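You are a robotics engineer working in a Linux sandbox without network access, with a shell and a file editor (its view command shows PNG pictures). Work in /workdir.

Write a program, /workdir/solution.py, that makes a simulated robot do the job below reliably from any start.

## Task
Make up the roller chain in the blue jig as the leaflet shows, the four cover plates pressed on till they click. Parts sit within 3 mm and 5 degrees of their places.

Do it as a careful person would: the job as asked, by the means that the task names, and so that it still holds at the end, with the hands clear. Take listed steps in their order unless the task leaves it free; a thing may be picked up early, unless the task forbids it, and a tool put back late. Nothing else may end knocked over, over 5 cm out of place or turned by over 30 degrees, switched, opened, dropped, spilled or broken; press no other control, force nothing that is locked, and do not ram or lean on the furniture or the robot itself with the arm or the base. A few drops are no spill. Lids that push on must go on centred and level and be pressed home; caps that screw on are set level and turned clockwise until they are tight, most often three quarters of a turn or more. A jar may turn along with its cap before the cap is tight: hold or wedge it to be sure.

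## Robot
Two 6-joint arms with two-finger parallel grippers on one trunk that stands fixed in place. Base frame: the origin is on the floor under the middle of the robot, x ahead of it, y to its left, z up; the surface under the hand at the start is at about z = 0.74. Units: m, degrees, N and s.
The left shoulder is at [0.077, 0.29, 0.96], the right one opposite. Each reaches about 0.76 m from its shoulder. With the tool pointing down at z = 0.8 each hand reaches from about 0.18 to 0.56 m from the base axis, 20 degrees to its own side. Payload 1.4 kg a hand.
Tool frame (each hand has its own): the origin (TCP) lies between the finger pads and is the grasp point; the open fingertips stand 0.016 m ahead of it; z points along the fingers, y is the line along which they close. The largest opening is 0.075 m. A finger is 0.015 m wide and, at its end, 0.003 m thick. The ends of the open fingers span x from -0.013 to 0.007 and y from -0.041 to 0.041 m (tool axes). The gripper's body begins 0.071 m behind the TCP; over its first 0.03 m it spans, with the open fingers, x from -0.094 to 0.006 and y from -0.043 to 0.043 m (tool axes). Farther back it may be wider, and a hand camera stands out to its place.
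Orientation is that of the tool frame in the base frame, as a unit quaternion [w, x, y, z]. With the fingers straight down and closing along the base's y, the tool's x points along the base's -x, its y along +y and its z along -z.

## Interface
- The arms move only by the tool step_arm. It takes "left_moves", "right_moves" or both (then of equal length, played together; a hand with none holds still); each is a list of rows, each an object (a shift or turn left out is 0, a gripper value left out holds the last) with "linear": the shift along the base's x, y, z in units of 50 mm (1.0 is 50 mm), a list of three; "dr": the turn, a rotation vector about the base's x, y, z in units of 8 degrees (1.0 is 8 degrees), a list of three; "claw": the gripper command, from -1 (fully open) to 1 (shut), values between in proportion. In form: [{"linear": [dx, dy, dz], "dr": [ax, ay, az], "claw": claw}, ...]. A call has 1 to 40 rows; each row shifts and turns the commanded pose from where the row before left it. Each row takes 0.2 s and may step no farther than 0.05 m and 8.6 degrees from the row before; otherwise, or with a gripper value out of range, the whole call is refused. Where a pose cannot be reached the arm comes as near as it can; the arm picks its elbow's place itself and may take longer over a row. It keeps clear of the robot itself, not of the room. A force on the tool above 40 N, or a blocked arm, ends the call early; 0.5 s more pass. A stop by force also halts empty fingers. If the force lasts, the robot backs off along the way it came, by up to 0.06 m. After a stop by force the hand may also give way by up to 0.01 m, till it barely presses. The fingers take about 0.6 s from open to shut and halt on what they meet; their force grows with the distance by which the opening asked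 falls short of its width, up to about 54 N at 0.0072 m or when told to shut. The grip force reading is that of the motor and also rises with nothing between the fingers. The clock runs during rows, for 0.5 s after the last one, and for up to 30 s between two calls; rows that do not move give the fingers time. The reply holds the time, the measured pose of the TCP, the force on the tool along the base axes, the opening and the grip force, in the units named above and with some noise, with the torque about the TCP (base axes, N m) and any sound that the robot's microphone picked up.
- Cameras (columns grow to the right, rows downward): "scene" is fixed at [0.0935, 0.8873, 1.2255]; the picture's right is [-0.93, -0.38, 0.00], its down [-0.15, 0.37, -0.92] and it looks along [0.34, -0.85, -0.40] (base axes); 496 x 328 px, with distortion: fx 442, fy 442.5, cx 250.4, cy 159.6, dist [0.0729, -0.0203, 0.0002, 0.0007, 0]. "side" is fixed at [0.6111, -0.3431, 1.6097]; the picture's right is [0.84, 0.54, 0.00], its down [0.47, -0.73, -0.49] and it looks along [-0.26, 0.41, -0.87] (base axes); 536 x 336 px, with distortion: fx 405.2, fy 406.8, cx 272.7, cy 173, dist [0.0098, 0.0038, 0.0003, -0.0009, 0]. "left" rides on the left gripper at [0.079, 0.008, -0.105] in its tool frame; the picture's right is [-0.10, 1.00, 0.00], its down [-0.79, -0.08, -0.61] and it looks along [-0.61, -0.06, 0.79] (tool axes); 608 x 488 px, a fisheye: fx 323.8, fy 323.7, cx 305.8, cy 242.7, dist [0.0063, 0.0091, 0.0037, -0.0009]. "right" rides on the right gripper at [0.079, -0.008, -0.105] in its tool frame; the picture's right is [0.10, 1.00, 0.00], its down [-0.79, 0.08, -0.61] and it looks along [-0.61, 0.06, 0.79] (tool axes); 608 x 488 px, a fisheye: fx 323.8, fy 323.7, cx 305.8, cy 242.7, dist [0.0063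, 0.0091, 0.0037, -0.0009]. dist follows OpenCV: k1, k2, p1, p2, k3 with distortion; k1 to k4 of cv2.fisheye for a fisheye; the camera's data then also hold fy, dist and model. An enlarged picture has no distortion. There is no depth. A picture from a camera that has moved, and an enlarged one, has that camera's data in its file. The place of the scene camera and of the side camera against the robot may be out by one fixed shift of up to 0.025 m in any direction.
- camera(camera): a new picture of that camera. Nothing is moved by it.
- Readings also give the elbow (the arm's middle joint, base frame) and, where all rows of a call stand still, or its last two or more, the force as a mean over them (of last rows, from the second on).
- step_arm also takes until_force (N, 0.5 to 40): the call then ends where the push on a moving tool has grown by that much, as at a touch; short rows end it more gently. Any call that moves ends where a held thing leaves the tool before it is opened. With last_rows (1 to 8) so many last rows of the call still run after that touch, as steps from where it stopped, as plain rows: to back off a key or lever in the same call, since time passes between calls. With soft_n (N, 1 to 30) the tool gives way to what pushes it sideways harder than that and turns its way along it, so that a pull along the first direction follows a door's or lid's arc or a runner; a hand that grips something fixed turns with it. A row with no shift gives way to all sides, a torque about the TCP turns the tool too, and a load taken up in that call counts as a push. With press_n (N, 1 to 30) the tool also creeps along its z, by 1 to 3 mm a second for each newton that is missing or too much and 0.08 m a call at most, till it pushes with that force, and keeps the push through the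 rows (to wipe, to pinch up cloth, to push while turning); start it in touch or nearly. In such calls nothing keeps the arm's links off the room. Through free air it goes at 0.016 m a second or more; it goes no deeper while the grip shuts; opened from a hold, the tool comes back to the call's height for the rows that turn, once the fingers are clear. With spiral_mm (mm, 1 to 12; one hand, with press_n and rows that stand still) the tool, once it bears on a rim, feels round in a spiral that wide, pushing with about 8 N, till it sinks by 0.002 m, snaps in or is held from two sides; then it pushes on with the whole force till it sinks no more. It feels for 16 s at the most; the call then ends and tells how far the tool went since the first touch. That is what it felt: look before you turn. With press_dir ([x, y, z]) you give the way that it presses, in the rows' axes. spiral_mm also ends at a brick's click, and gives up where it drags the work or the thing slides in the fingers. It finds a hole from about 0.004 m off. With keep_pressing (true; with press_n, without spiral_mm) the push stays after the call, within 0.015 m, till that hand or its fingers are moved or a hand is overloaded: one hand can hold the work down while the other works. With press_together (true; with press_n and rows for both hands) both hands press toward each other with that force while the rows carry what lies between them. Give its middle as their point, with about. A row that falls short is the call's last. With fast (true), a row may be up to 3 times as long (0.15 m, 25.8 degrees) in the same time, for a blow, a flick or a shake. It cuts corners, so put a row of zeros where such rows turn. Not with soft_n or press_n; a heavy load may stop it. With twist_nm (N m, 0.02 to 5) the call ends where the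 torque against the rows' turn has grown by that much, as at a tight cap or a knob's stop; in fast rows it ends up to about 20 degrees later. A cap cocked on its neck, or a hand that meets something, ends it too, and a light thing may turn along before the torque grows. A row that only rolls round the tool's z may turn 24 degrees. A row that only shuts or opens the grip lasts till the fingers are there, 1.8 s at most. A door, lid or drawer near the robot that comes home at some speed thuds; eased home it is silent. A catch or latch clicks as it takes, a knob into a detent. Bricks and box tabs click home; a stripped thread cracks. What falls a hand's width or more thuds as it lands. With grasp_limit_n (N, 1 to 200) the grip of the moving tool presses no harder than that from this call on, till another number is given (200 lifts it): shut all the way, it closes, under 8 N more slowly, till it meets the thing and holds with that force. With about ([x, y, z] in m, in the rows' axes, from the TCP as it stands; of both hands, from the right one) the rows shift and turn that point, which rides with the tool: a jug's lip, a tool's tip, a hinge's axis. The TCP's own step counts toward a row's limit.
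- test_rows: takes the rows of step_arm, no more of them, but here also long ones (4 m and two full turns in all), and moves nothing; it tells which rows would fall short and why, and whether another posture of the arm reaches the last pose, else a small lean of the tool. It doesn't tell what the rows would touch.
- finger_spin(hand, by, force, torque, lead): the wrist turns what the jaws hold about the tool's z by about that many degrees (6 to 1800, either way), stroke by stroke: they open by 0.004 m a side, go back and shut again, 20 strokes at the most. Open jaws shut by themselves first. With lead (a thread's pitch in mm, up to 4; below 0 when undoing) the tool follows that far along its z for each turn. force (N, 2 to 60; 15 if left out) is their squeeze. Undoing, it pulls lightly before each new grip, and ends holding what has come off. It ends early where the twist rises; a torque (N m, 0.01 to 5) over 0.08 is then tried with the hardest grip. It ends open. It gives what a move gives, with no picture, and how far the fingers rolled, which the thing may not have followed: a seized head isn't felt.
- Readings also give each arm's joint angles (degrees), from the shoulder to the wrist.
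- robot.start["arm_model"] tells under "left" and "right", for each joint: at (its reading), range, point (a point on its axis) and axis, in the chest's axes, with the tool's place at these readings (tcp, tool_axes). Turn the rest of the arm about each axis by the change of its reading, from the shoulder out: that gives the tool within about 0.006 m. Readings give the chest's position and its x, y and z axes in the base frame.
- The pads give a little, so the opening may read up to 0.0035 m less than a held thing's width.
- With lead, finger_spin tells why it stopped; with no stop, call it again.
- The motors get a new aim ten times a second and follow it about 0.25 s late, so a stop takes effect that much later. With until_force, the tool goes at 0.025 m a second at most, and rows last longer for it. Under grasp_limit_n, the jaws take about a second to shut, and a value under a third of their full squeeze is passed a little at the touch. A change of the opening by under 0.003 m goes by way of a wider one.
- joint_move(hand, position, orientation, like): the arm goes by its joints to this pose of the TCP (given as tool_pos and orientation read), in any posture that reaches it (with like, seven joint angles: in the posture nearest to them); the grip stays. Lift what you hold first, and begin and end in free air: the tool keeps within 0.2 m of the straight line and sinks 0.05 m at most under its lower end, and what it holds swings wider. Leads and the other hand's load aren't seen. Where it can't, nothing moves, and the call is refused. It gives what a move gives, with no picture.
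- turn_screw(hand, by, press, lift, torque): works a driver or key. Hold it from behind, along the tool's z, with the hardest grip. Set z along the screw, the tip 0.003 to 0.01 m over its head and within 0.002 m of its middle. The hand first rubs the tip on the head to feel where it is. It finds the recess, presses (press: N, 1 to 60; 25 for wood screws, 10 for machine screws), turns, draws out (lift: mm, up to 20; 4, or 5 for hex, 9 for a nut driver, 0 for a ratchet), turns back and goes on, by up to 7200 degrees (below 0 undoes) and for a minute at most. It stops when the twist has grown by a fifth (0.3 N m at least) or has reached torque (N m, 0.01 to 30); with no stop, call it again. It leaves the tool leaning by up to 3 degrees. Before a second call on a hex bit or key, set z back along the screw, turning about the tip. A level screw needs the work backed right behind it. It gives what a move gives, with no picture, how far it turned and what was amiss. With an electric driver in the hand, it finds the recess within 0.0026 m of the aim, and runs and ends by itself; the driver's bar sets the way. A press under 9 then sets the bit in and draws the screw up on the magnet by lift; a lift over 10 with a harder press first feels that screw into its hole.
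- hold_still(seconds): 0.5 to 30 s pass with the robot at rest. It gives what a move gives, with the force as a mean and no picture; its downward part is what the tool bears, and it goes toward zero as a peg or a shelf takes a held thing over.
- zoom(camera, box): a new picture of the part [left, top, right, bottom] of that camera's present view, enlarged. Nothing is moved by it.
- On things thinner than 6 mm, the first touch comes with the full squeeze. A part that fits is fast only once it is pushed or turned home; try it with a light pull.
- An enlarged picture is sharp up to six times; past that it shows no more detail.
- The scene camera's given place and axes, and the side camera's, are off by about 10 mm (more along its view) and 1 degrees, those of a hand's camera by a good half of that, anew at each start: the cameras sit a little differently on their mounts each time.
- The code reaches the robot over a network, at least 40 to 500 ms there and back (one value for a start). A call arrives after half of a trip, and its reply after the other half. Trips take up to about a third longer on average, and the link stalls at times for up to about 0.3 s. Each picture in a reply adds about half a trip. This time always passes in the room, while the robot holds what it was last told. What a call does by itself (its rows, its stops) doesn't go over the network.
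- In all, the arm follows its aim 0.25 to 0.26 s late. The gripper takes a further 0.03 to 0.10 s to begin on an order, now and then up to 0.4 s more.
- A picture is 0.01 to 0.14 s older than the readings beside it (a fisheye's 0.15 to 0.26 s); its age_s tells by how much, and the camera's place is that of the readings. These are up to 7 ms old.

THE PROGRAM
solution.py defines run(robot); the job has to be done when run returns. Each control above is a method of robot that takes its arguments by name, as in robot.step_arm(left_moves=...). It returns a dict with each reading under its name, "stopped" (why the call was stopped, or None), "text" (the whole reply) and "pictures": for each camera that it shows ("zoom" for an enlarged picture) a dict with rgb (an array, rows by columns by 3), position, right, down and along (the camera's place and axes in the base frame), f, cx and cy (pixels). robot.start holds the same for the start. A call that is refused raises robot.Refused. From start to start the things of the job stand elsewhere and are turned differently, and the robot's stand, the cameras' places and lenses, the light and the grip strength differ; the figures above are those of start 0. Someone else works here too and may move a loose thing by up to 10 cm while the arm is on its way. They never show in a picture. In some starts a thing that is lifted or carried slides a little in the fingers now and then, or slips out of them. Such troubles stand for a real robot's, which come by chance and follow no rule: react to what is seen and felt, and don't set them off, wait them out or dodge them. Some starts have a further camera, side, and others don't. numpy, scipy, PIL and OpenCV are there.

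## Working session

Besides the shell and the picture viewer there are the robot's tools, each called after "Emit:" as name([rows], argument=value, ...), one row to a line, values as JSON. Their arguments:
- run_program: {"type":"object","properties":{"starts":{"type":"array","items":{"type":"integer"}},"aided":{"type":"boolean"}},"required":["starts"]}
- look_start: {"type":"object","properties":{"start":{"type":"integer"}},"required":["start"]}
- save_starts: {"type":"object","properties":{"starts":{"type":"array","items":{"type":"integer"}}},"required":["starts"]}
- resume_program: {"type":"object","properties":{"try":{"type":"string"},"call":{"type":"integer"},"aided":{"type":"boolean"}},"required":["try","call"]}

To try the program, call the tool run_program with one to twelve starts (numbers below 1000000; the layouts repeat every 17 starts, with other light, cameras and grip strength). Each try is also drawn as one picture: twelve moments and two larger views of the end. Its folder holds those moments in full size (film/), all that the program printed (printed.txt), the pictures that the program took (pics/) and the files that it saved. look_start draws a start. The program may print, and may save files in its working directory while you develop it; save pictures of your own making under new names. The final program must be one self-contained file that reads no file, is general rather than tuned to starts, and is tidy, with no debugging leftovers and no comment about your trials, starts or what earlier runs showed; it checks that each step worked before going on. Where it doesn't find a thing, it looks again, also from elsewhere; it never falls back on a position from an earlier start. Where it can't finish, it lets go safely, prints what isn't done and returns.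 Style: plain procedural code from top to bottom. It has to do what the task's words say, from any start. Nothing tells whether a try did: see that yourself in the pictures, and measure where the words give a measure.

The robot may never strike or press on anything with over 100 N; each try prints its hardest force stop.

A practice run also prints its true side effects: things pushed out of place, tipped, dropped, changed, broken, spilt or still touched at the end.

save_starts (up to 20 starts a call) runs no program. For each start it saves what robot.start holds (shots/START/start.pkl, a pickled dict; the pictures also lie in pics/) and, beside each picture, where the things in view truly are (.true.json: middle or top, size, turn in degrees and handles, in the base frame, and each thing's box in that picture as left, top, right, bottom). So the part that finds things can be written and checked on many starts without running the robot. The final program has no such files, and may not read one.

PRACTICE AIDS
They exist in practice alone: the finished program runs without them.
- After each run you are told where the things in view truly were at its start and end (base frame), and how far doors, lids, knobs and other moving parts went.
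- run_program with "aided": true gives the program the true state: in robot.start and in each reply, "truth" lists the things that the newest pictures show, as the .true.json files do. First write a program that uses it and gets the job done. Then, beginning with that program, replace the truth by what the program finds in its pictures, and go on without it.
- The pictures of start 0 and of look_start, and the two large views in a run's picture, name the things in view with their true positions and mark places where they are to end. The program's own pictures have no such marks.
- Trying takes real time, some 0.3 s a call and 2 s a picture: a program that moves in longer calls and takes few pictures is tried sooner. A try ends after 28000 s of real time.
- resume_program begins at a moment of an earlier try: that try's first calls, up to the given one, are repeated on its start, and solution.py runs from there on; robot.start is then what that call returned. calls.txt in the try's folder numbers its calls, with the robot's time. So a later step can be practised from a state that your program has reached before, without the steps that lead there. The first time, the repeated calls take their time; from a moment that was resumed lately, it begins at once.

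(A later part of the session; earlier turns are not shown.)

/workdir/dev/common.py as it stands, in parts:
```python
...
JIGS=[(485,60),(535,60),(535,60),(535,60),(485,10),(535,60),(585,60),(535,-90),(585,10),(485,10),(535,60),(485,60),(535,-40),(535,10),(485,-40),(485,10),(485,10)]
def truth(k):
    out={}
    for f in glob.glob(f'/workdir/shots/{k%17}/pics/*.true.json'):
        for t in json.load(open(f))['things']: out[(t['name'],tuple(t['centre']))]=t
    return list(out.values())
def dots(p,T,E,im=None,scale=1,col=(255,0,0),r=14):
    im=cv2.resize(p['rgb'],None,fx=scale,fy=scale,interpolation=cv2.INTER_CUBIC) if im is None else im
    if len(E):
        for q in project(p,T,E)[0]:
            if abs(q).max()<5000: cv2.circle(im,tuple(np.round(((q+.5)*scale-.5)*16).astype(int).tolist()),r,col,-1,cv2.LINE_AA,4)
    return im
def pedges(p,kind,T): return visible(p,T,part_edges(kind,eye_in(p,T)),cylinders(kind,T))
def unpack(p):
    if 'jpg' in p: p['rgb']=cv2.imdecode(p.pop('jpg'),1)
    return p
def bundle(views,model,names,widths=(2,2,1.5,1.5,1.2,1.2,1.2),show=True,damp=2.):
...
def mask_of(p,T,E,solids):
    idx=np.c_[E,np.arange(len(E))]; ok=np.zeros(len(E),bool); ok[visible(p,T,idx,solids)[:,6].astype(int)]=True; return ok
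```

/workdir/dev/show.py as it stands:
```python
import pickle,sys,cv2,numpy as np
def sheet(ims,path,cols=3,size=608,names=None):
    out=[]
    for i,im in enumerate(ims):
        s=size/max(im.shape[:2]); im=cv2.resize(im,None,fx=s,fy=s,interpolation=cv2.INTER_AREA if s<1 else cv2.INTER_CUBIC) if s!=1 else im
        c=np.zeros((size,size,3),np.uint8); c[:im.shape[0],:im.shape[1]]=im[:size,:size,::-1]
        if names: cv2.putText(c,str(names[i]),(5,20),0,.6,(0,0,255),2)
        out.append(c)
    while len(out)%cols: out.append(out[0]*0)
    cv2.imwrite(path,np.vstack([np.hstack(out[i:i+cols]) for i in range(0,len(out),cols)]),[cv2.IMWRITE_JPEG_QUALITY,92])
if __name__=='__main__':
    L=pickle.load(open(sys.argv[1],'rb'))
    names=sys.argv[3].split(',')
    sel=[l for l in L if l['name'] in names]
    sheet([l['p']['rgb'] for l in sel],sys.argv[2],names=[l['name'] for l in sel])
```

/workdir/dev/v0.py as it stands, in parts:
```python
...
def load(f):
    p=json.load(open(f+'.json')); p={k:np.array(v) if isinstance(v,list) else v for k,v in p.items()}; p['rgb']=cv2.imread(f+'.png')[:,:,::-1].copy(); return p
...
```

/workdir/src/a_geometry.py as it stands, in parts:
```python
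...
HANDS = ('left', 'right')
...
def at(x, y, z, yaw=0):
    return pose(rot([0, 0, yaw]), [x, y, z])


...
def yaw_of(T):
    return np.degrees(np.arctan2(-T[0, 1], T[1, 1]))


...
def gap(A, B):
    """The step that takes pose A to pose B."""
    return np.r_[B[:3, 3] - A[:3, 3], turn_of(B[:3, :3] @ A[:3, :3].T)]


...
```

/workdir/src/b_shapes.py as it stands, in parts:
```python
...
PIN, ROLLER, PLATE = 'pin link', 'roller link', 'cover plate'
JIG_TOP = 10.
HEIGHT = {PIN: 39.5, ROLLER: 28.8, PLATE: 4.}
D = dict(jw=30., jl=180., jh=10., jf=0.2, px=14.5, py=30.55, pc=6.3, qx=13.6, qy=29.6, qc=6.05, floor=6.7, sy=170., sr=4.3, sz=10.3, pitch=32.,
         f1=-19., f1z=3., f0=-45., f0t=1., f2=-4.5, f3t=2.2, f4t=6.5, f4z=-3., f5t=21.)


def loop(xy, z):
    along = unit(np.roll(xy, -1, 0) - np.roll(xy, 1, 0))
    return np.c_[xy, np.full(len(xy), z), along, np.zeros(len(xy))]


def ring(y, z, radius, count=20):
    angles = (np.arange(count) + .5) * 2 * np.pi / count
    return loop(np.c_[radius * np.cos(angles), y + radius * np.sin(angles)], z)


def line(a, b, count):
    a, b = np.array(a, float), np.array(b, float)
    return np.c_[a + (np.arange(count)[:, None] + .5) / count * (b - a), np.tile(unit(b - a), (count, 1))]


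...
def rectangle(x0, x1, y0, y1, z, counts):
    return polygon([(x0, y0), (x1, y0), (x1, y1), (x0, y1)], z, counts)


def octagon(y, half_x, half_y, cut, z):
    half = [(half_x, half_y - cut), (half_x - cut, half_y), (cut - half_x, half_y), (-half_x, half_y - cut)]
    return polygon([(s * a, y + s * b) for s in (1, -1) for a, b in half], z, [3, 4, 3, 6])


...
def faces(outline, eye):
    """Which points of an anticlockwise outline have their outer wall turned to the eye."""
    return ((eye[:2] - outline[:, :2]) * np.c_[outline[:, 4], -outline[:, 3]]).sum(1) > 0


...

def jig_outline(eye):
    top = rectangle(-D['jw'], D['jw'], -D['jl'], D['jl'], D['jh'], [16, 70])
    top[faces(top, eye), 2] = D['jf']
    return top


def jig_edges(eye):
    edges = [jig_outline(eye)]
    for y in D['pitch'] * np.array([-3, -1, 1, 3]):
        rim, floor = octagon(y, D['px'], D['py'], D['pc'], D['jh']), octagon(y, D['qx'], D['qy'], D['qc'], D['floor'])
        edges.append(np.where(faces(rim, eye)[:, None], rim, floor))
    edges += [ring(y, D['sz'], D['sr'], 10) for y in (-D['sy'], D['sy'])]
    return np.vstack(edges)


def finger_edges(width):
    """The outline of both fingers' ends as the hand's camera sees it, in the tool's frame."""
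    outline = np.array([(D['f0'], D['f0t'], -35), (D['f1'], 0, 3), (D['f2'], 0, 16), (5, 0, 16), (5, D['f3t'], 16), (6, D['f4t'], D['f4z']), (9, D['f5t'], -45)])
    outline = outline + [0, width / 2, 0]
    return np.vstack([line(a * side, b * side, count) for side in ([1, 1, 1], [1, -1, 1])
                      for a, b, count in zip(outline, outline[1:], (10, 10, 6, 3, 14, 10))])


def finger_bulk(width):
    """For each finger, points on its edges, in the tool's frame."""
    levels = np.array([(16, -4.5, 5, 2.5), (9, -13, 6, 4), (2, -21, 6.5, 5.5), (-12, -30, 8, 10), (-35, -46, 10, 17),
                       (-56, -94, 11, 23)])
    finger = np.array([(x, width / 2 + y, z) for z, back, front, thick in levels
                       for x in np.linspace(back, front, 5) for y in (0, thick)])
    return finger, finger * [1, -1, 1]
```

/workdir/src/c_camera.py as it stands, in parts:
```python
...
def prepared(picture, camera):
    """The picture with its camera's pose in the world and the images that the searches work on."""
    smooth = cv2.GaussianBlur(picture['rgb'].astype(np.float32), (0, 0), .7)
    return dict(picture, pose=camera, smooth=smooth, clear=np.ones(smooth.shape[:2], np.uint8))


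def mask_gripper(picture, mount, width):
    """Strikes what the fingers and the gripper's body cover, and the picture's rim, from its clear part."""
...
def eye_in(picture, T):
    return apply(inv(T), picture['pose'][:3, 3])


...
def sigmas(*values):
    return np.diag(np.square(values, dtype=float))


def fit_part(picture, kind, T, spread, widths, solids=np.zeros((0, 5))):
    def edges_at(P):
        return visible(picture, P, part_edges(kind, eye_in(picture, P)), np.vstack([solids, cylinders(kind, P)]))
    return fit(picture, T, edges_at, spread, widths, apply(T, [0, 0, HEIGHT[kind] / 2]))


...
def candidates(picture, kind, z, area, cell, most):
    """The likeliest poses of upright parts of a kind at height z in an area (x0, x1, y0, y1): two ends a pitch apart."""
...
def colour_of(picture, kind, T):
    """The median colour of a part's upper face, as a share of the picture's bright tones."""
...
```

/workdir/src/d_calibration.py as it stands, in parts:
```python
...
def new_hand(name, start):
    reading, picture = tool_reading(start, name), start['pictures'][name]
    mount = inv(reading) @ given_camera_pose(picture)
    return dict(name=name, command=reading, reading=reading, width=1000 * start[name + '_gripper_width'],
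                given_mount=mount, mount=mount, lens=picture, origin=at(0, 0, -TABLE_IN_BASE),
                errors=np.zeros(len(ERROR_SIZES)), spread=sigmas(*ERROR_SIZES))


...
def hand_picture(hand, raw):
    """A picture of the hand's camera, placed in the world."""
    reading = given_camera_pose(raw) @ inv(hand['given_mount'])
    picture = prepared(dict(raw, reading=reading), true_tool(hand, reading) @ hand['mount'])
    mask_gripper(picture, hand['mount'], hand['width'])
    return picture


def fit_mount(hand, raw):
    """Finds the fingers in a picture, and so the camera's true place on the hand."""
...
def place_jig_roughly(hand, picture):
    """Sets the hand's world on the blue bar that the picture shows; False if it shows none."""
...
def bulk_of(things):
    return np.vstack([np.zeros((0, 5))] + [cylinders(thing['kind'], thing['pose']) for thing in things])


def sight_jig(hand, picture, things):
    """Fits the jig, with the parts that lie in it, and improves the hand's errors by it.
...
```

View /workdir/dev/a.jpg

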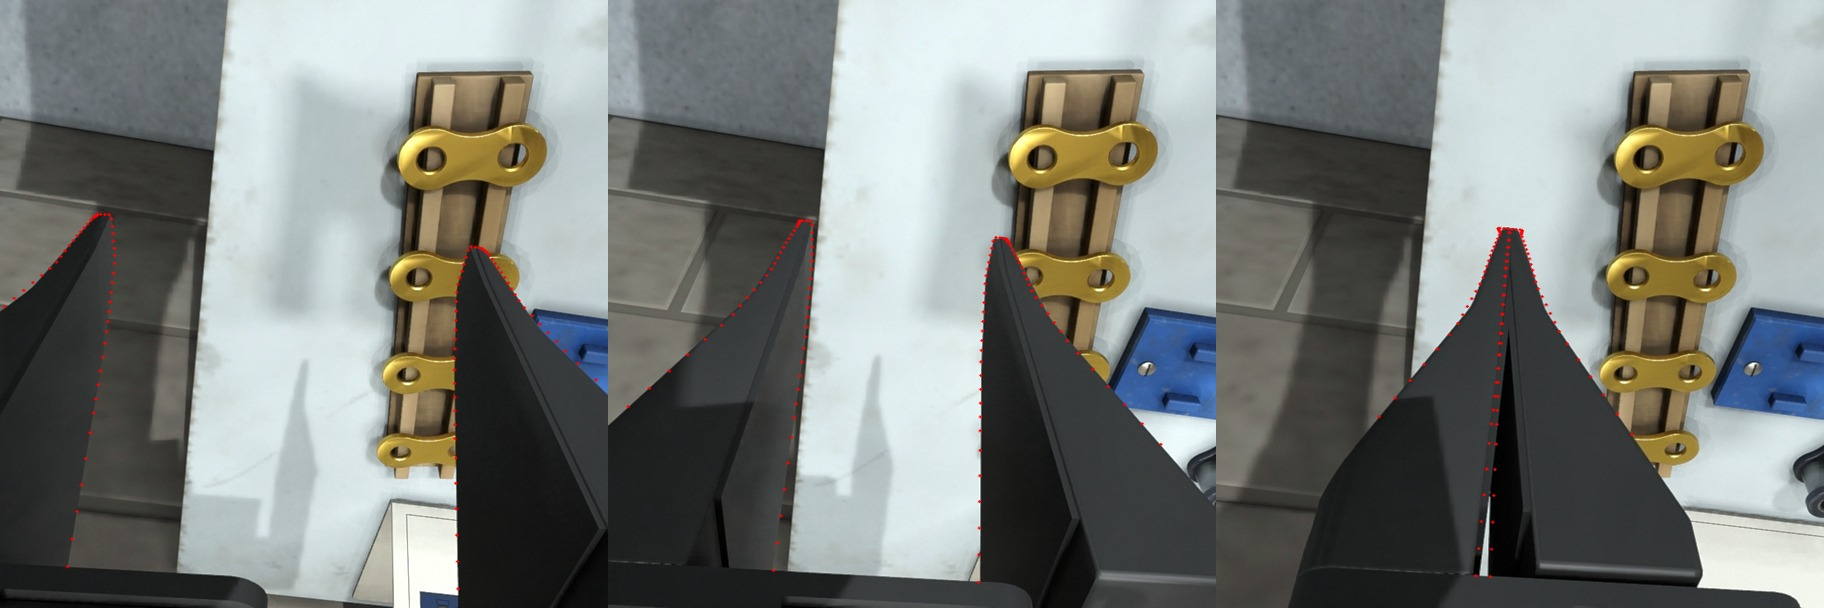

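```bash
cd /workdir; python3 - <<'EOF'
s=open('/workdir/src/b_shapes.py').read()
a=s.index("    outline = np.array([(D['f0']"); b=s.index("def finger_bulk")
s=s[:a]+'''    outline = np.array([(-47.3, 1.5, -35), (-28.6, .6, -10), (-16.8, 0, 3), (-5.9, 0, 16), (5, 0, 16), (5, 2.2, 16),
                        (7, 2.3, 10), (7.3, 3.6, 3), (7.3, 4.9, -6), (9.1, 8.6, -22), (10.5, 18, -45)]) + [0, width / 2, 0]
    return np.vstack([line(a * side, b * side, count) for side in ([1, 1, 1], [1, -1, 1])
                      for a, b, count in zip(outline, outline[1:], (6, 6, 8, 6, 3, 5, 5, 5, 6, 6))])


'''+s[b:]
s=s.replace("""[(16, -4.5, 5, 2.5), (9, -13, 6, 4), (2, -21, 6.5, 5.5), (-12, -30, 8, 10), (-35, -46, 10, 17),
                       (-56, -94, 11, 23)]""","""[(16, -6, 5, 2.5), (10, -11, 7, 3), (3, -17, 7, 4), (-8, -27, 7.5, 5.5), (-22, -38, 9, 9), (-40, -55, 10, 17),
                       (-56, -94, 11, 23)]""")
s=s.replace(",\n         f1=-19., f1z=3., f0=-45., f0t=1., f2=-4.5, f3t=2.2, f4t=6.5, f4z=-3., f5t=21.)",")")
open('/workdir/src/b_shapes.py','w').write(s)
EOF
cat >> dev/common.py <<'EOF'
KIND={'pin link':PIN,'roller link':ROLLER,'cover plate':PLATE}
def true_things(k):
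    j=JIGS[k%17]
    return [dict(kind=t['name'],placed=False,pose=at(t['centre'][0]*1000-j[0],t['centre'][1]*1000-j[1],15 if t['name']==PLATE else 0,t['yaw']-90)) for t in truth(k) if t['name'] in KIND]
EOF
cat > dev/an6.py <<'EOF'
exec(open('/workdir/dev/common.py').read())
V=[]; ims=[]; OUT=[]
for run in sys.argv[1:]:
  L=pickle.load(open(f'/workdir/runs/009_start{run}/log.pkl','rb')); things=true_things(int(run))
  for h in HANDS:
    Lh=[l for l in L if l['h']==h]; S=dict(Lh[0]['r'],pictures={h:unpack(Lh[0]['p'])}); hand=new_hand(h,S); fit_mount(hand,S['pictures'][h])
    print(run,h,place_jig_roughly(hand,hand_picture(hand,unpack(Lh[1]['p']))),gap(np.eye(4),hand['origin']))
    for i,l in enumerate(Lh):
        if l['name'] not in('survey','pose','posez'): continue
        t0=time.time(); p=hand_picture(hand,unpack(l['p'])); before=p['pose']; J=sight_jig(hand,p,things); f=p['fine']
        if J is None: print('  ',l['name'],'none %.2f'%f['score'],f['count']); continue
        cam=inv(J)@p['pose']; tool=cam@inv(hand['mount'])
        print('  ',l['name'].ljust(6),'%.2f %3d'%(f['score'],f['count']),gap(before@inv(hand['mount']),tool),gap(p['pose']@inv(hand['mount']),tool),np.sqrt(np.diag(f['spread'])),'%.1fs'%(time.time()-t0))
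        OUT.append(dict(run=run,h=h,i=i,name=l['name'],cam=cam,reading=p['reading'],mount=hand['mount'],origin=hand['origin'],cov=f['spread'],score=f['score']))
    print(hand['errors'])
pickle.dump(OUT,open('/workdir/dev/sight.pkl','wb'))
EOF
python3 dev/an6.py 2 17 6 14 > dev/out.txt; head -50 dev/out.txt; grep -c none dev/out.txt; grep -v '^  ' dev/out.txt
```

```text
2 left True [-568.50  -34.50 -740.00    0.00    0.00    0.00]
   survey 0.75 320 [ 25.65 -24.56   3.60   1.65   3.54   2.01] [ 0.06  0.01 -0.04  0.01  0.01  0.00] [ 2.79  3.45  2.98  0.43  0.69  0.44] 0.2s
   survey 0.77 313 [ 8.90 -0.93  3.85 -1.01  0.15 -0.85] [-0.01 -0.00  0.01 -0.01  0.01 -0.03] [ 2.05  0.92  1.93  0.26  0.56  0.20] 0.2s
   survey 0.76 287 [ 0.46 -0.80  0.68  0.05 -0.28  0.04] [ 0.08 -0.15  0.14  0.02 -0.05 -0.01] [ 1.92  1.18  2.30  0.23  0.49  0.21] 0.1s
   pose   0.76 280 [ 2.41 -0.18 -0.96  0.19 -0.19  0.16] [ 0.78 -0.00 -0.31  0.14 -0.09  0.10] [ 1.50  1.18  1.49  0.22  0.44  0.17] 0.1s
   pose   0.79 320 [ 0.53 -0.67 -2.63 -0.04 -0.01 -0.23] [ 0.27 -0.57 -0.87  0.05  0.01 -0.10] [ 1.03  0.65  0.83  0.17  0.40  0.15] 0.1s
   pose   0.79 305 [ 1.58  2.37 -2.12  0.08 -0.37  0.07] [ 0.50  0.87 -0.70  0.04 -0.13  0.11] [ 0.75  0.57  0.46  0.14  0.33  0.14] 0.1s
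   pose   0.80 320 [-0.08 -2.94 -1.48 -0.43 -0.24 -0.29] [-0.06 -1.36 -0.74 -0.17 -0.08 -0.18] [ 0.44  0.39  0.30  0.10  0.27  0.13] 0.1s
   posez  0.76 197 [ 0.26 -1.50 -1.43 -0.20 -0.09 -0.25] [ 0.18 -0.99 -0.94 -0.11 -0.03 -0.18] [ 0.32  0.38  0.32  0.15  0.22  0.16] 0.1s
   pose   0.79 299 [ 0.17  0.10 -0.16 -0.08 -0.02 -0.02] [ 0.11  0.06 -0.10 -0.06 -0.01 -0.00] [ 0.48  0.38  0.43  0.13  0.26  0.13] 0.1s
   posez  0.76 182 [ 0.45 -0.17 -0.53 -0.01  0.13 -0.04] [ 0.30 -0.13 -0.42 -0.00  0.07 -0.03] [ 0.37  0.41  0.32  0.16  0.23  0.15] 0.1s
   pose   0.80 309 [ 0.21  0.47 -0.35 -0.03 -0.00  0.03] [ 0.17  0.38 -0.27 -0.02 -0.00  0.03] [ 0.51  0.41  0.46  0.13  0.25  0.12] 0.1s
   pose   0.76 281 [-0.47  1.81 -0.18 -0.11 -0.00  0.29] [-0.20  1.50 -0.16 -0.11 -0.01  0.26] [ 0.44  0.37  0.34  0.12  0.23  0.15] 0.1s
   posez  0.73 170 [ 0.16  1.38 -0.51 -0.08  0.11  0.17] [ 0.15  1.20 -0.37 -0.07  0.06  0.16] [ 0.30  0.36  0.25  0.14  0.20  0.17] 0.1s
   pose   0.79 273 [-0.20  0.69 -0.15  0.32 -0.09 -0.16] [-0.14  0.29 -0.10  0.15 -0.04 -0.14] [ 0.61  0.38  0.61  0.14  0.31  0.13] 0.1s
   pose   0.77 245 [ 0.16  0.71 -0.00 -0.22 -0.01  0.20] [ 0.06  0.50  0.10 -0.14 -0.01  0.18] [ 0.63  0.67  0.66  0.17  0.26  0.17] 0.1s
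   pose   0.76 249 [ 0.09  1.62  0.31  0.25 -0.02 -0.16] [ 0.02  0.66  0.22  0.08 -0.03 -0.12] [ 0.83  0.57  1.03  0.18  0.35  0.13] 0.1s
   pose   0.74 297 [ 0.27 -0.53  1.01 -0.09 -0.10 -0.08] [ 0.21 -0.35  0.70 -0.09 -0.09 -0.09] [ 0.88  0.63  1.06  0.15  0.26  0.13] 0.1s
   pose   0.79 289 [ 0.37  1.17  0.13  0.01 -0.15  0.15] [ 0.26  0.81  0.06  0.01 -0.10  0.12] [ 0.44  0.46  0.36  0.11  0.22  0.16] 0.1s
   pose   0.81 151 [ 0.13 -1.07 -0.74 -0.29  0.06  0.05] [ 0.06 -0.72 -0.55 -0.14  0.00  0.04] [ 0.62  0.65  0.63  0.23  0.29  0.18] 0.1s
[  0.50   0.05  -0.27   3.10  -1.06  -0.93   0.46  -0.21   0.92   0.98  45.06 -21.35   3.62   0.32  -0.42   0.10   3.05  -0.99  -1.38   0.18   0.54   0.02]
2 right True [-544.30 -117.06 -740.00    0.00    0.00    5.19]
   survey 0.76 320 [-7.92 25.62 12.13 -2.75  0.23 -2.43] [ 0.06  0.02 -0.00 -0.01  0.01 -0.00] [ 3.63  2.96  4.33  0.45  0.75  0.46] 0.2s
   survey 0.74 220 [  0.41 -12.79  -4.42   0.37   0.23   0.54] [ 0.01 -0.04  0.00  0.01  0.04  0.03] [ 2.79  1.33  3.24  0.36  0.64  0.30] 0.2s
   survey 0.73 308 [-1.44  1.62  1.57 -0.10 -0.14  0.10] [-0.03  0.25  0.19 -0.02 -0.03  0.11] [ 2.38  1.16  3.24  0.24  0.56  0.23] 0.1s
   pose   0.76 270 [ 5.01  1.30  0.53  0.44 -0.80  0.18] [ 0.63  0.40 -0.08 -0.06 -0.11  0.04] [ 1.73  1.20  1.61  0.22  0.50  0.18] 0.1s
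   pose   0.78 320 [-0.68  2.52 -2.20  0.12 -0.21  0.20] [ 0.18  1.13 -0.57 -0.03 -0.00  0.10] [ 1.10  0.68  0.83  0.18  0.41  0.15] 0.1s
   pose   0.80 267 [ 2.10 -0.26 -0.84 -0.17 -0.19 -0.10] [ 0.58 -0.03 -0.34 -0.06 -0.09 -0.06] [ 0.85  0.62  0.60  0.16  0.35  0.16] 0.1s
   pose   0.78 320 [-0.34  1.64 -1.50  0.15 -0.14  0.25] [-0.05  0.85 -0.76  0.03 -0.03  0.15] [ 0.51  0.42  0.31  0.11  0.28  0.13] 0.1s
   posez  0.75 202 [ 0.25  0.94 -1.43 -0.04 -0.09  0.13] [ 0.22  0.65 -0.96 -0.04 -0.03  0.09] [ 0.34  0.41  0.32  0.15  0.21  0.16] 0.1s
   pose   0.79 301 [ 0.60 -0.64 -0.36 -0.07 -0.08 -0.19] [ 0.49 -0.52 -0.29 -0.06 -0.06 -0.16] [ 0.48  0.38  0.41  0.12  0.26  0.13] 0.1s
   posez  0.75 186 [ 0.80 -0.81 -0.43 -0.09  0.11 -0.10] [ 0.61 -0.67 -0.37 -0.08  0.06 -0.09] [ 0.35  0.40  0.29  0.16  0.22  0.15] 0.1s
   pose   0.79 310 [ 0.59 -0.38 -0.09 -0.05 -0.08 -0.17] [ 0.52 -0.34 -0.08 -0.04 -0.07 -0.15] [ 0.54  0.42  0.44  0.13  0.25  0.12] 0.1s
   pose   0.78 284 [-0.44 -1.61 -0.25  0.00 -0.07 -0.24] [-0.04 -1.11 -0.31  0.00 -0.03 -0.20] [ 0.46  0.39  0.34  0.12  0.23  0.15] 0.1s
   posez  0.73 177 [ 0.19 -1.37 -0.32 -0.04  0.16 -0.09] [ 0.21 -1.10 -0.27 -0.03  0.11 -0.08] [ 0.31  0.38  0.24  0.14  0.19  0.16] 0.1s
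   pose   0.78 257 [ 0.25  0.06  0.33 -0.17 -0.19  0.13] [ 0.10  0.08  0.28 -0.10 -0.08  0.12] [ 0.63  0.45  0.60  0.17  0.31  0.13] 0.1s
   pose   0.78 254 [-0.24 -0.11 -0.05  0.10 -0.02 -0.12] [-0.14 -0.09 -0.00  0.07 -0.02 -0.10] [ 0.65  0.68  0.64  0.17  0.26  0.17] 0.1s
   pose   0.73 227 [ 0.40 -1.03  0.47 -0.03 -0.15  0.17] [ 0.20 -0.41  0.35 -0.02 -0.07  0.14] [ 0.83  0.63  1.00  0.20  0.34  0.14] 0.1s
   pose   0.76 281 [ 0.15  0.73  0.48  0.09 -0.05  0.13] [ 0.09  0.57  0.37  0.07 -0.05  0.12] [ 0.89  0.62  1.03  0.15  0.26  0.13] 0.1s
   pose   0.79 284 [ 0.41 -0.16 -0.24  0.04 -0.02 -0.04] [ 0.31 -0.13 -0.19  0.04 -0.01 -0.04] [ 0.48  0.49  0.38  0.11  0.22  0.16] 0.1s
   pose   0.80 164 [-0.64  1.25  0.26  0.16  0.00  0.13] [-0.36  0.77  0.24  0.11  0.01  0.12] [ 0.63  0.67  0.61  0.23  0.29  0.18] 0.1s
[ 0.26  0.31 -0.81  0.34 -0.90 -3.45  0.38  0.01  0.68  0.59 15.97  8.01  5.92  0.05 -0.11 -5.28  1.82 -0.08 -0.55 -0.20  0.34 -0.30]
17 left True [-512.82  -28.42 -740.00    0.00    0.00   -2.12]
   survey 0.72 320 [ 18.02 -16.30   5.45   1.52   3.23   1.21] [ 0.05  0.00 -0.03  0.01  0.01  0.00] [ 2.81  2.48  2.42  0.39  0.73  0.33] 0.2s
   survey 0.72 270 [ 0.98  6.68 -0.51 -0.60 -0.01 -0.57] [ 0.07  0.16  0.04 -0.08  0.03 -0.10] [ 2.13  0.88  1.71  0.31  0.63  0.18] 0.1s
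   survey 0.73 314 [-0.09 -1.32  1.14 -0.02 -0.08 -0.04] [ 0.03 -0.24  0.21 -0.00 -0.02 -0.06] [ 1.86  0.88  2.01  0.22  0.54  0.18] 0.1s
   pose   0.71 274 [ 2.04 -0.88  0.03  0.05 -0.38  0.14] [ 0.62 -0.17 -0.04  0.08 -0.12  0.09] [ 1.48  1.06  1.65  0.22  0.47  0.17] 0.1s
   pose   0.76 320 [-0.39 -0.24 -1.21 -0.04 -0.01 -0.14] [-0.11 -0.24 -0.43  0.02  0.03 -0.07] [ 1.02  0.61  0.78  0.17  0.41  0.14] 0.1s
   pose   0.77 293 [ 1.66  1.51 -1.31 -0.01 -0.51  0.02] [ 0.58  0.58 -0.44  0.00 -0.17  0.06] [ 0.75  0.53  0.44  0.14  0.34  0.14] 0.1s
   pose   0.77 320 [-0.33 -1.46 -1.02 -0.36 -0.21 -0.24] [-0.14 -0.63 -0.50 -0.15 -0.06 -0.14] [ 0.42  0.36  0.28  0.10  0.27  0.12] 0.1s
0
2 left True [-568.50  -34.50 -740.00    0.00    0.00    0.00]
[  0.50   0.05  -0.27   3.10  -1.06  -0.93   0.46  -0.21   0.92   0.98  45.06 -21.35   3.62   0.32  -0.42   0.10   3.05  -0.99  -1.38   0.18   0.54   0.02]
2 right True [-544.30 -117.06 -740.00    0.00    0.00    5.19]
[ 0.26  0.31 -0.81  0.34 -0.90 -3.45  0.38  0.01  0.68  0.59 15.97  8.01  5.92  0.05 -0.11 -5.28  1.82 -0.08 -0.55 -0.20  0.34 -0.30]
17 left True [-512.82  -28.42 -740.00    0.00    0.00   -2.12]
[  0.72   0.59  -0.44   2.31  -1.29   1.64   0.28  -0.47   0.81   0.81  31.20 -12.63   3.81   0.15  -0.26   1.99   2.76   1.01  -1.24   0.19   0.66   0.01]
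17 right True [-505.43  -46.81 -740.00    0.00    0.00   -2.44]
[-0.69  0.76 -0.79  1.86  1.08  2.08  0.27 -0.30  0.62  0.54 17.98  5.31  2.94  0.05  0.27  2.96  2.03  0.42 -0.33 -0.25  0.21  0.14]
6 left True [-593.51  -11.87 -740.00    0.00    0.00   -3.61]
[ -0.39  -0.61  -0.18   0.91   1.21   1.86   0.43   0.12   0.79   1.04  10.05 -11.57   1.54   0.06  -0.09   3.76   2.63   0.53  -1.04   0.37   0.18   0.10]
6 right True [-618.00  -70.50 -740.00    0.00    0.00    0.00]
[-1.05 -0.39 -0.46  2.02  2.52 -0.75  0.63  0.50  0.31  0.65 40.04  8.42  2.93 -0.23 -0.12  0.18  1.75  0.12 -0.09 -0.42  0.08 -0.08]
14 left True [-491.97   96.46 -740.00    0.00    0.00   -3.25]
[ -0.50   0.69  -0.87   1.38   2.36   1.60   0.28  -0.36   0.86   0.75  13.81 -29.65   4.70  -0.07  -0.22   3.37   3.54  -0.02  -1.41  -0.07   0.31   0.14]
14 right True [-503.18   -2.31 -740.00    0.00    0.00    0.77]
[ 0.63 -0.02  0.42  3.19 -1.74  0.71  0.37 -0.46  0.67  0.11 31.59 34.76  2.99 -0.05 -0.01 -0.98  2.09 -0.04 -0.51 -0.14 -0.09  0.08]
```

```bash
cd /workdir; cat > dev/an7.py <<'EOF'
exec(open('/workdir/dev/common.py').read())
OUT=pickle.load(open('/workdir/dev/sight.pkl','rb')); V=[]
for run in ('2','17','6','14'):
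  L=pickle.load(open(f'/workdir/runs/009_start{run}/log.pkl','rb')); solids=bulk_of(true_things(int(run)))
  for o in OUT:
    if o['run']==run and o['name']!='survey':
        l=[l for l in L if l['h']==o['h']][o['i']]; p=prepared(unpack(l['p']),o['cam']); mask_gripper(p,o['mount'],75); V.append(dict(p=p,T=np.eye(4),solids=solids,o=o))
def model(v,T):
    E=jig_edges(eye_in(v['p'],T))
    if 'ok' not in v: v['ok']=mask_of(v['p'],T,E,v['solids'])
    return E,v['ok']
N=['jw','jl','jf','px','py','pc','qx','qy','qc','floor','sy','sr','sz']; D0=dict(D)
for nm in ('posez','pose'):
    D.update(D0); vs=[v for v in V if v['o']['name']==nm]; bundle(vs,model,N,widths=(1.5,1.2,1,1,1,1,1))
    for v in vs[:4]: print(gap(np.eye(4),v['T']))
v=[v for v in V if v['o']['name']=='posez'][1]
im=dots(v['p'],v['T'],jig_edges(eye_in(v['p'],v['T'])),scale=3,r=22)[300:1050]
v=[v for v in V if v['o']['name']=='posez'][2]
im=np.vstack([im,dots(v['p'],v['T'],jig_edges(eye_in(v['p'],v['T'])),scale=3,r=22)[200:800]])
cv2.imwrite('/workdir/dev/a.jpg',im[:,:,::-1])
EOF
python3 dev/an7.py
```

```text
0.849 {'jw': 29.88, 'jl': 179.32, 'jf': -0.4, 'px': 14.14, 'py': 30.3, 'pc': 6.1, 'qx': 13.9, 'qy': 29.9, 'qc': 6.18, 'floor': 6.25, 'sy': 169.39, 'sr': 4.37, 'sz': 11.24} [ 0.11  0.10  0.21  0.12  0.04  0.07  0.13  0.04  0.07  0.08  0.10  0.04  0.10]
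[ 0.13  0.01  0.01  0.13  0.13  0.14]
[ 0.05  0.25  0.05  0.24  0.01  0.18]
[ 0.09  0.16 -0.01  0.25  0.19  0.20]
[ 0.09 -0.08  0.03  0.03  0.08  0.03]
0.795 {'jw': 29.97, 'jl': 179.06, 'jf': -0.02, 'px': 14.06, 'py': 30.38, 'pc': 6.28, 'qx': 13.95, 'qy': 29.78, 'qc': 5.88, 'floor': 5.96, 'sy': 169.16, 'sr': 3.93, 'sz': 11.01} [ 0.05  0.06  0.09  0.05  0.03  0.05  0.05  0.03  0.05  0.05  0.06  0.03  0.05]
[-0.66  0.74  1.03 -0.38 -0.39 -0.24]
[-1.25  0.53  1.68  0.25  0.51  0.19]
[-1.00  0.03  1.08  0.15  0.59  0.14]
[-0.61  0.15  0.61  0.08  0.33  0.13]
```

View /workdir/dev/a.jpg

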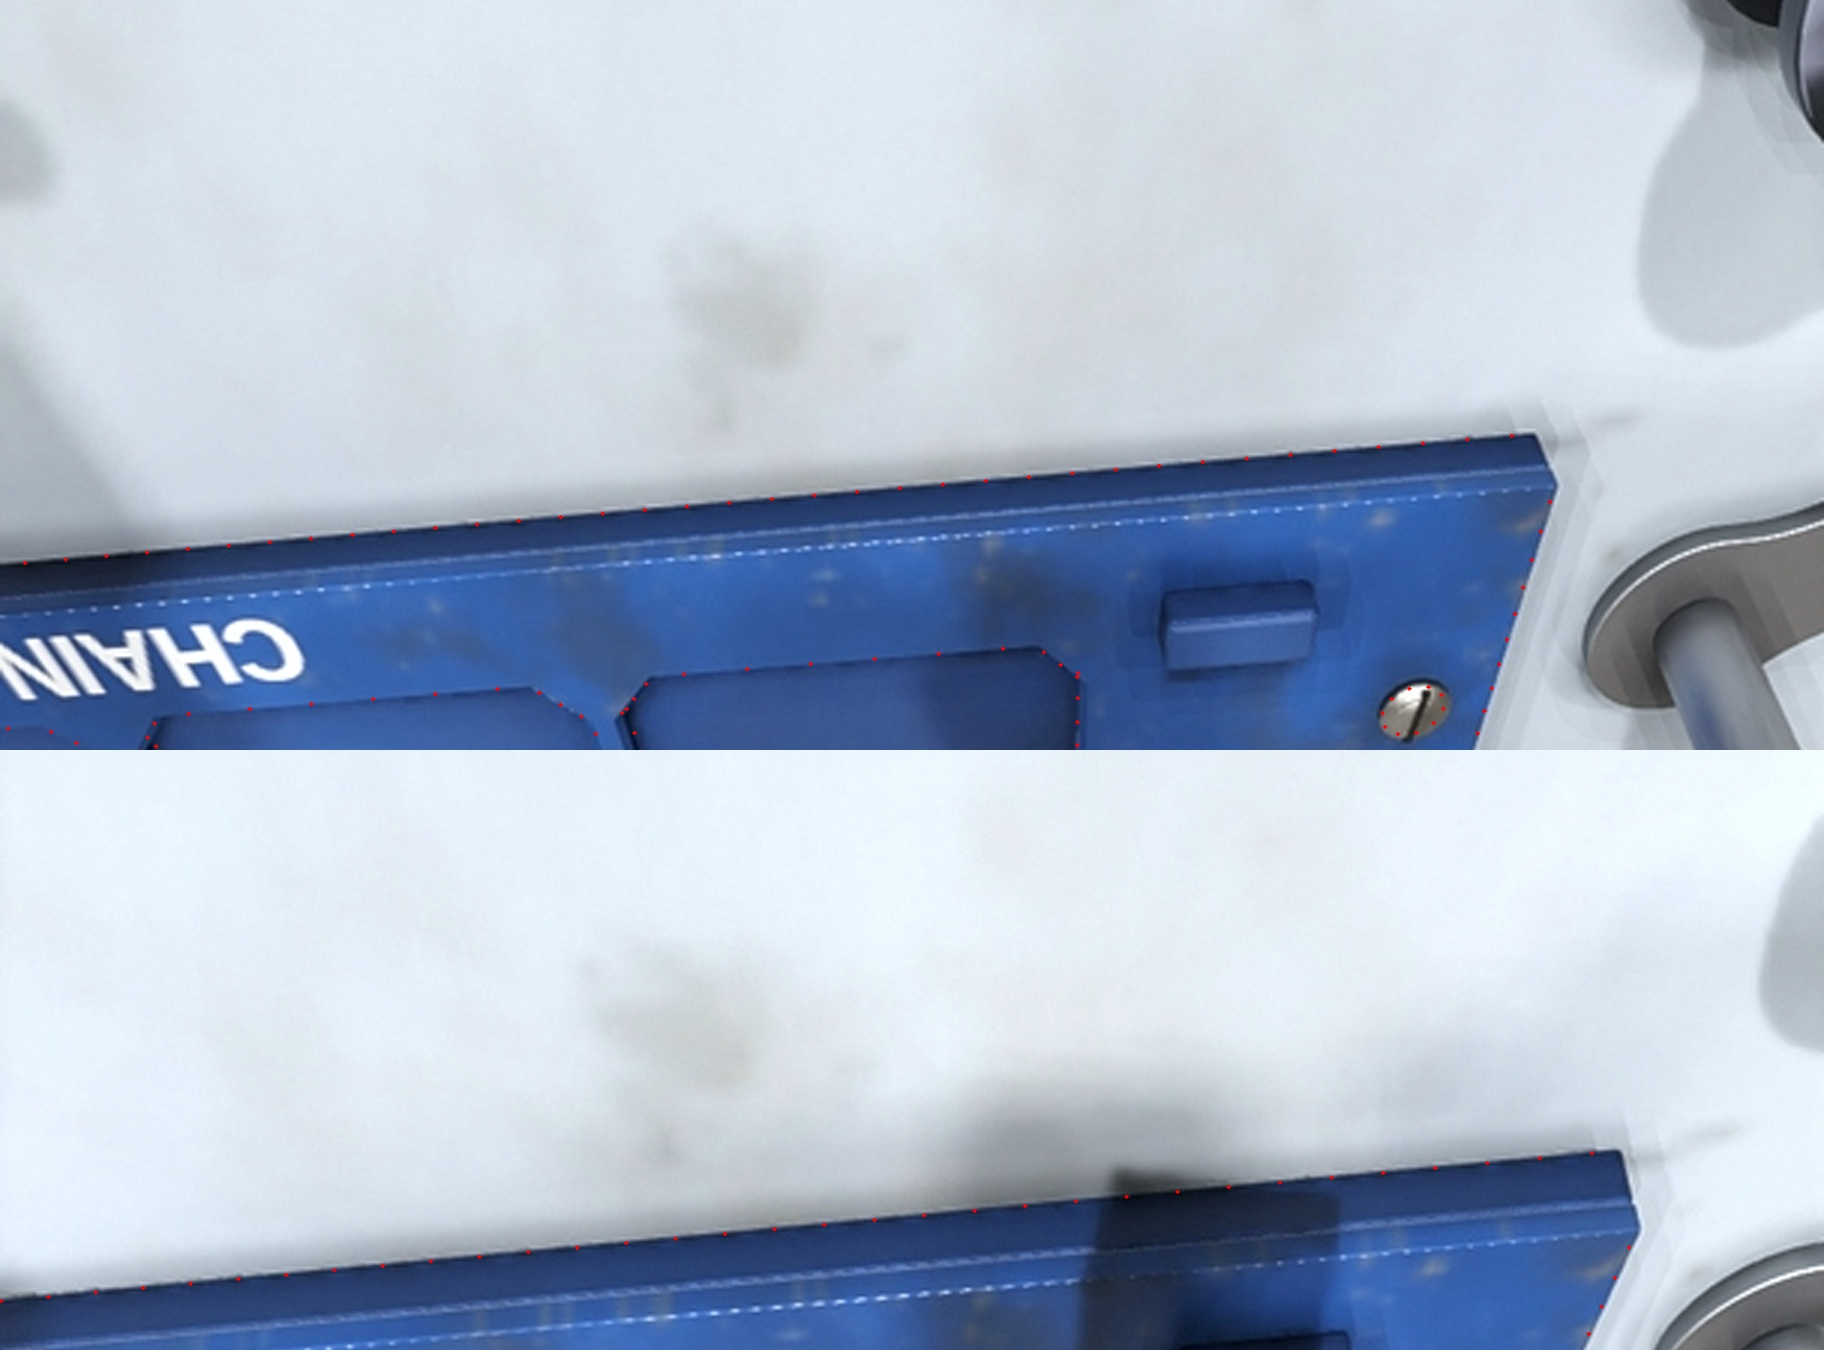

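```bash
cd /workdir; python3 - <<'EOF'
s=open('/workdir/src/b_shapes.py').read()
a=s.index("def jig_outline"); b=s.index("def finger_edges")
s=s[:a]+'''def jig_outline(eye):
    outline = rectangle(-29.9, 29.9, -179.2, 179.2, JIG_TOP, [16, 70])
    outline[faces(outline, eye), 2] = 0
    return outline


def jig_edges(eye):
    """The jig's outline, its screws, and of each pocket the near rim and the foot of the far wall."""
    edges = [jig_outline(eye), ring(-169.25, 11.1, 4.2, 10), ring(169.25, 11.1, 4.2, 10)]
    for y in POCKETS:
        rim, floor = octagon(y, 14.1, 30.35, 6.2, JIG_TOP), octagon(y, 13.9, 29.85, 6.05, POCKET_FLOOR)
        edges.append(np.where(faces(rim, eye)[:, None], rim, floor))
    return np.vstack(edges)


'''+s[b:]
a=s.index("JIG_TOP = 10."); b=s.index("def loop")
s=s[:a]+'''HEIGHT = {PIN: 39.5, ROLLER: 28.8, PLATE: 4.}
POCKETS = (-96., -32., 32., 96.)
POCKET_FLOOR, JIG_TOP, REST_TOP = 6.1, 10., 15.


'''+s[b:]
open('/workdir/src/b_shapes.py','w').write(s)
EOF
echo "D={}" >> dev/common.py
cat > dev/an8.py <<'EOF'
exec(open('/workdir/dev/common.py').read())
ims=[]; R=[]
for run in sys.argv[1:]:
  L=pickle.load(open(f'/workdir/runs/009_start{run}/log.pkl','rb')); things=true_things(int(run))
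  for h in HANDS:
    Lh=[l for l in L if l['h']==h]; S=dict(Lh[0]['r'],pictures={h:unpack(Lh[0]['p'])}); hand=new_hand(h,S); fit_mount(hand,S['pictures'][h])
    place_jig_roughly(hand,hand_picture(hand,unpack(Lh[1]['p'])))
    for i in (1,2,3,0):
        p=hand_picture(hand,unpack(Lh[i]['p'])); J=sight_jig(hand,p,[]); t0=time.time(); im=cv2.resize(p['rgb'],None,fx=1.5,fy=1.5); hit=set()
        for kind,z in ((PIN,0),(ROLLER,0),(PLATE,15)):
            for T in candidates(p,kind,z,(-280,280,-420,440),2.,9):
                r=fit_part(p,kind,T,sigmas(3,3,2,.5,.5,8),(2,1.5,1,1,.8,.8)); P=r['pose']
                near=min(range(13),key=lambda j:norm(things[j]['pose'][:2,3]-P[:2,3])); t=things[near]; g=gap(t['pose'],P); g[5]=(yaw_of(P)-yaw_of(t['pose'])+90)%180-90
                ok=t['kind']==kind and norm(g[:2])<14 and abs(g[5])<15; c=colour_of(p,kind,P); dist=norm(eye_in(p,P))
                R.append((run,h,i,kind,ok,r['score'],r['count'],c,dist,g,near))
                if ok: hit.add(near)
                if r['score']>.42: dots(p,P,pedges(p,kind,P)[::2],im,1.5,(0,255,0) if ok else (255,0,0),10)
        print(run,h,i,J is not None,len(hit),'%.1fs'%(time.time()-t0)); ims.append(im)
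pickle.dump(R,open('/workdir/dev/det.pkl','wb'))
sheet([ims[i] for i in (0,1,4,5)],'/workdir/dev/a.jpg',cols=2,size=912)
for kind in HEIGHT:
    for ok in (True,False):
        Q=[r for r in R if r[3]==kind and r[4]==ok]; s=np.array([r[5] for r in Q]); c=np.array([r[7] for r in Q])
        print(kind,ok,len(Q),np.percentile(s,[0,5,25,50,75,95,100]),'bright',np.percentile(c.mean(1),[0,5,50,95,100]),'b/r',np.percentile(c[:,2]/(c[:,0]+.01),[0,5,50,95,100]))
    for r in sorted(Q,key=lambda r:-r[5])[:7]: print('    ',r[:3],'%.2f'%r[5],r[6],r[7],round(r[8]),r[9])
    print('  err',np.percentile([abs(r[9]) for r in R if r[3]==kind and r[4]],95,axis=0))
EOF
python3 dev/an8.py 2 17 6 14 | cut -c1-200 | paste -sd'\n' | awk 'NR<=32{printf "%s | ",$0; next}{print}'
```

```text
2 left 1 True 8 1.9s | 2 left 2 True 7 1.5s | 2 left 3 True 8 1.6s | 2 left 0 True 5 1.5s | 2 right 1 True 10 1.7s | 2 right 2 True 7 1.2s | 2 right 3 True 5 1.4s | 2 right 0 True 7 1.4s | 17 left 1 True 7 1.9s | 17 left 2 True 4 1.3s | 17 left 3 True 5 1.5s | 17 left 0 True 6 1.6s | 17 right 1 True 10 1.8s | 17 right 2 True 4 1.1s | 17 right 3 True 6 1.4s | 17 right 0 True 9 1.6s | 6 left 1 True 8 2.0s | 6 left 2 True 6 1.7s | 6 left 3 True 8 1.6s | 6 left 0 True 6 1.5s | 6 right 1 True 10 1.9s | 6 right 2 True 5 1.5s | 6 right 3 True 7 1.6s | 6 right 0 True 6 1.5s | 14 left 1 True 8 1.8s | 14 left 2 True 3 1.2s | 14 left 3 True 6 1.4s | 14 left 0 True 6 1.6s | 14 right 1 True 10 1.8s | 14 right 2 True 6 1.3s | 14 right 3 True 9 1.6s | 14 right 0 True 7 1.7s | pin link True 84 [ 0.51  0.58  0.63  0.65  0.69  0.72  0.82] bright [ 0.39  0.42  0.57  0.87  1.09] b/r [ 0.81  0.84  0.97  1.01  1.03]
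pin link False 204 [ 0.17  0.24  0.28  0.32  0.38  0.49  0.57] bright [ 0.10  0.23  0.53  0.91  1.12] b/r [ 0.33  0.60  0.96  1.18  1.71]
     ('6', 'right', 2) 0.57 156 [ 0.64  0.62  0.60] 543 [ -0.43  -9.62   3.41  -0.03  -0.05 -22.04]
     ('2', 'right', 0) 0.55 169 [ 0.26  0.26  0.28] 432 [-1.78 -0.07  0.38 -0.15  0.11 -0.63]
     ('2', 'right', 1) 0.53 170 [ 0.25  0.26  0.28] 394 [ -0.78  -2.21  -1.16   0.07  -0.03 -15.81]
     ('14', 'right', 1) 0.52 168 [ 0.24  0.27  0.29] 481 [-1.20  0.21 -0.04  0.00 -0.10 -0.95]
     ('17', 'right', 1) 0.50 171 [ 0.44  0.43  0.41] 750 [-0.04  7.54 -0.59 -0.01 -0.07 45.76]
     ('6', 'left', 3) 0.50 170 [ 0.25  0.26  0.29] 359 [-3.03  0.56  0.55  0.05  0.06  0.40]
     ('17', 'right', 1) 0.50 161 [ 0.60  0.56  0.51] 749 [21.54 -7.65  1.57 -0.02  0.03 66.01]
  err [ 5.51  4.36  2.62  0.22  0.21  2.24]
roller link True 113 [ 0.51  0.55  0.58  0.61  0.64  0.67  0.74] bright [ 0.14  0.23  0.33  0.47  0.57] b/r [ 0.93  0.98  1.07  1.15  1.18]
roller link False 175 [ 0.21  0.29  0.36  0.39  0.42  0.46  0.51] bright [ 0.17  0.23  0.43  0.84  1.04] b/r [ 0.30  0.37  1.01  1.24  1.44]
     ('14', 'right', 3) 0.51 182 [ 1.08  0.88  0.42] 331 [ -3.13  -1.37 -17.98  -0.04  -0.01   0.07]
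     ('14', 'left', 3) 0.49 198 [ 0.78  0.79  0.80] 516 [ -6.21  -9.79   0.19  -0.09  -0.00 -48.76]
     ('14', 'right', 1) 0.49 192 [ 0.32  0.33  0.36] 462 [-27.97  -4.03  -0.49  -0.12  -0.15  28.85]
     ('14', 'left', 1) 0.47 225 [ 0.55  0.47  0.35] 641 [-26.59   4.18 -15.24  -0.02  -0.01  87.01]
     ('6', 'right', 2) 0.47 194 [ 0.74  0.56  0.23] 307 [ -4.66  -3.82 -18.46  -0.12   0.05  -0.26]
     ('2', 'left', 1) 0.47 192 [ 0.31  0.32  0.36] 465 [-15.30  15.50  -0.51  -0.07   0.05  84.07]
     ('6', 'right', 0) 0.46 211 [ 1.03  1.02  0.99] 895 [-7.28 11.39  0.07  0.12 -0.07 54.79]
  err [ 3.26  3.68  1.81  0.41  0.34  2.78]
cover plate True 31 [ 0.61  0.63  0.64  0.68  0.72  0.74  0.78] bright [ 0.40  0.43  0.53  0.67  0.80] b/r [ 0.28  0.29  0.33  0.37  0.38]
cover plate False 257 [ 0.28  0.39  0.46  0.53  0.58  0.65  0.69] bright [ 0.15  0.24  0.36  0.70  1.01] b/r [ 0.30  0.47  1.02  1.18  2.71]
     ('2', 'left', 3) 0.69 129 [ 0.34  0.35  0.39] 473 [  3.82 -12.60  16.00  -0.06  -0.06   1.77]
     ('2', 'left', 3) 0.69 130 [ 0.31  0.32  0.36] 549 [ 9.12 -9.48 15.27 -0.08 -0.04 -0.03]
     ('14', 'left', 0) 0.68 129 [ 0.31  0.32  0.37] 429 [ 2.89 -7.10 16.15 -0.16  0.26 -0.55]
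     ('6', 'left', 3) 0.68 129 [ 0.35  0.37  0.41] 429 [  2.88 -10.93  16.02  -0.18  -0.18   1.73]
     ('14', 'left', 1) 0.68 129 [ 0.30  0.32  0.36] 409 [ 3.89 -9.12 16.52 -0.23 -0.11 -1.00]
     ('2', 'left', 2) 0.68 129 [ 0.32  0.34  0.38] 481 [  9.06 -10.76  15.40  -0.06  -0.04   0.14]
     ('2', 'right', 1) 0.67 128 [ 0.26  0.26  0.28] 386 [ 5.65  6.39 16.08  0.03 -0.08 -1.17]
  err [ 2.61  2.88  0.84  0.13  0.08  1.07]
```

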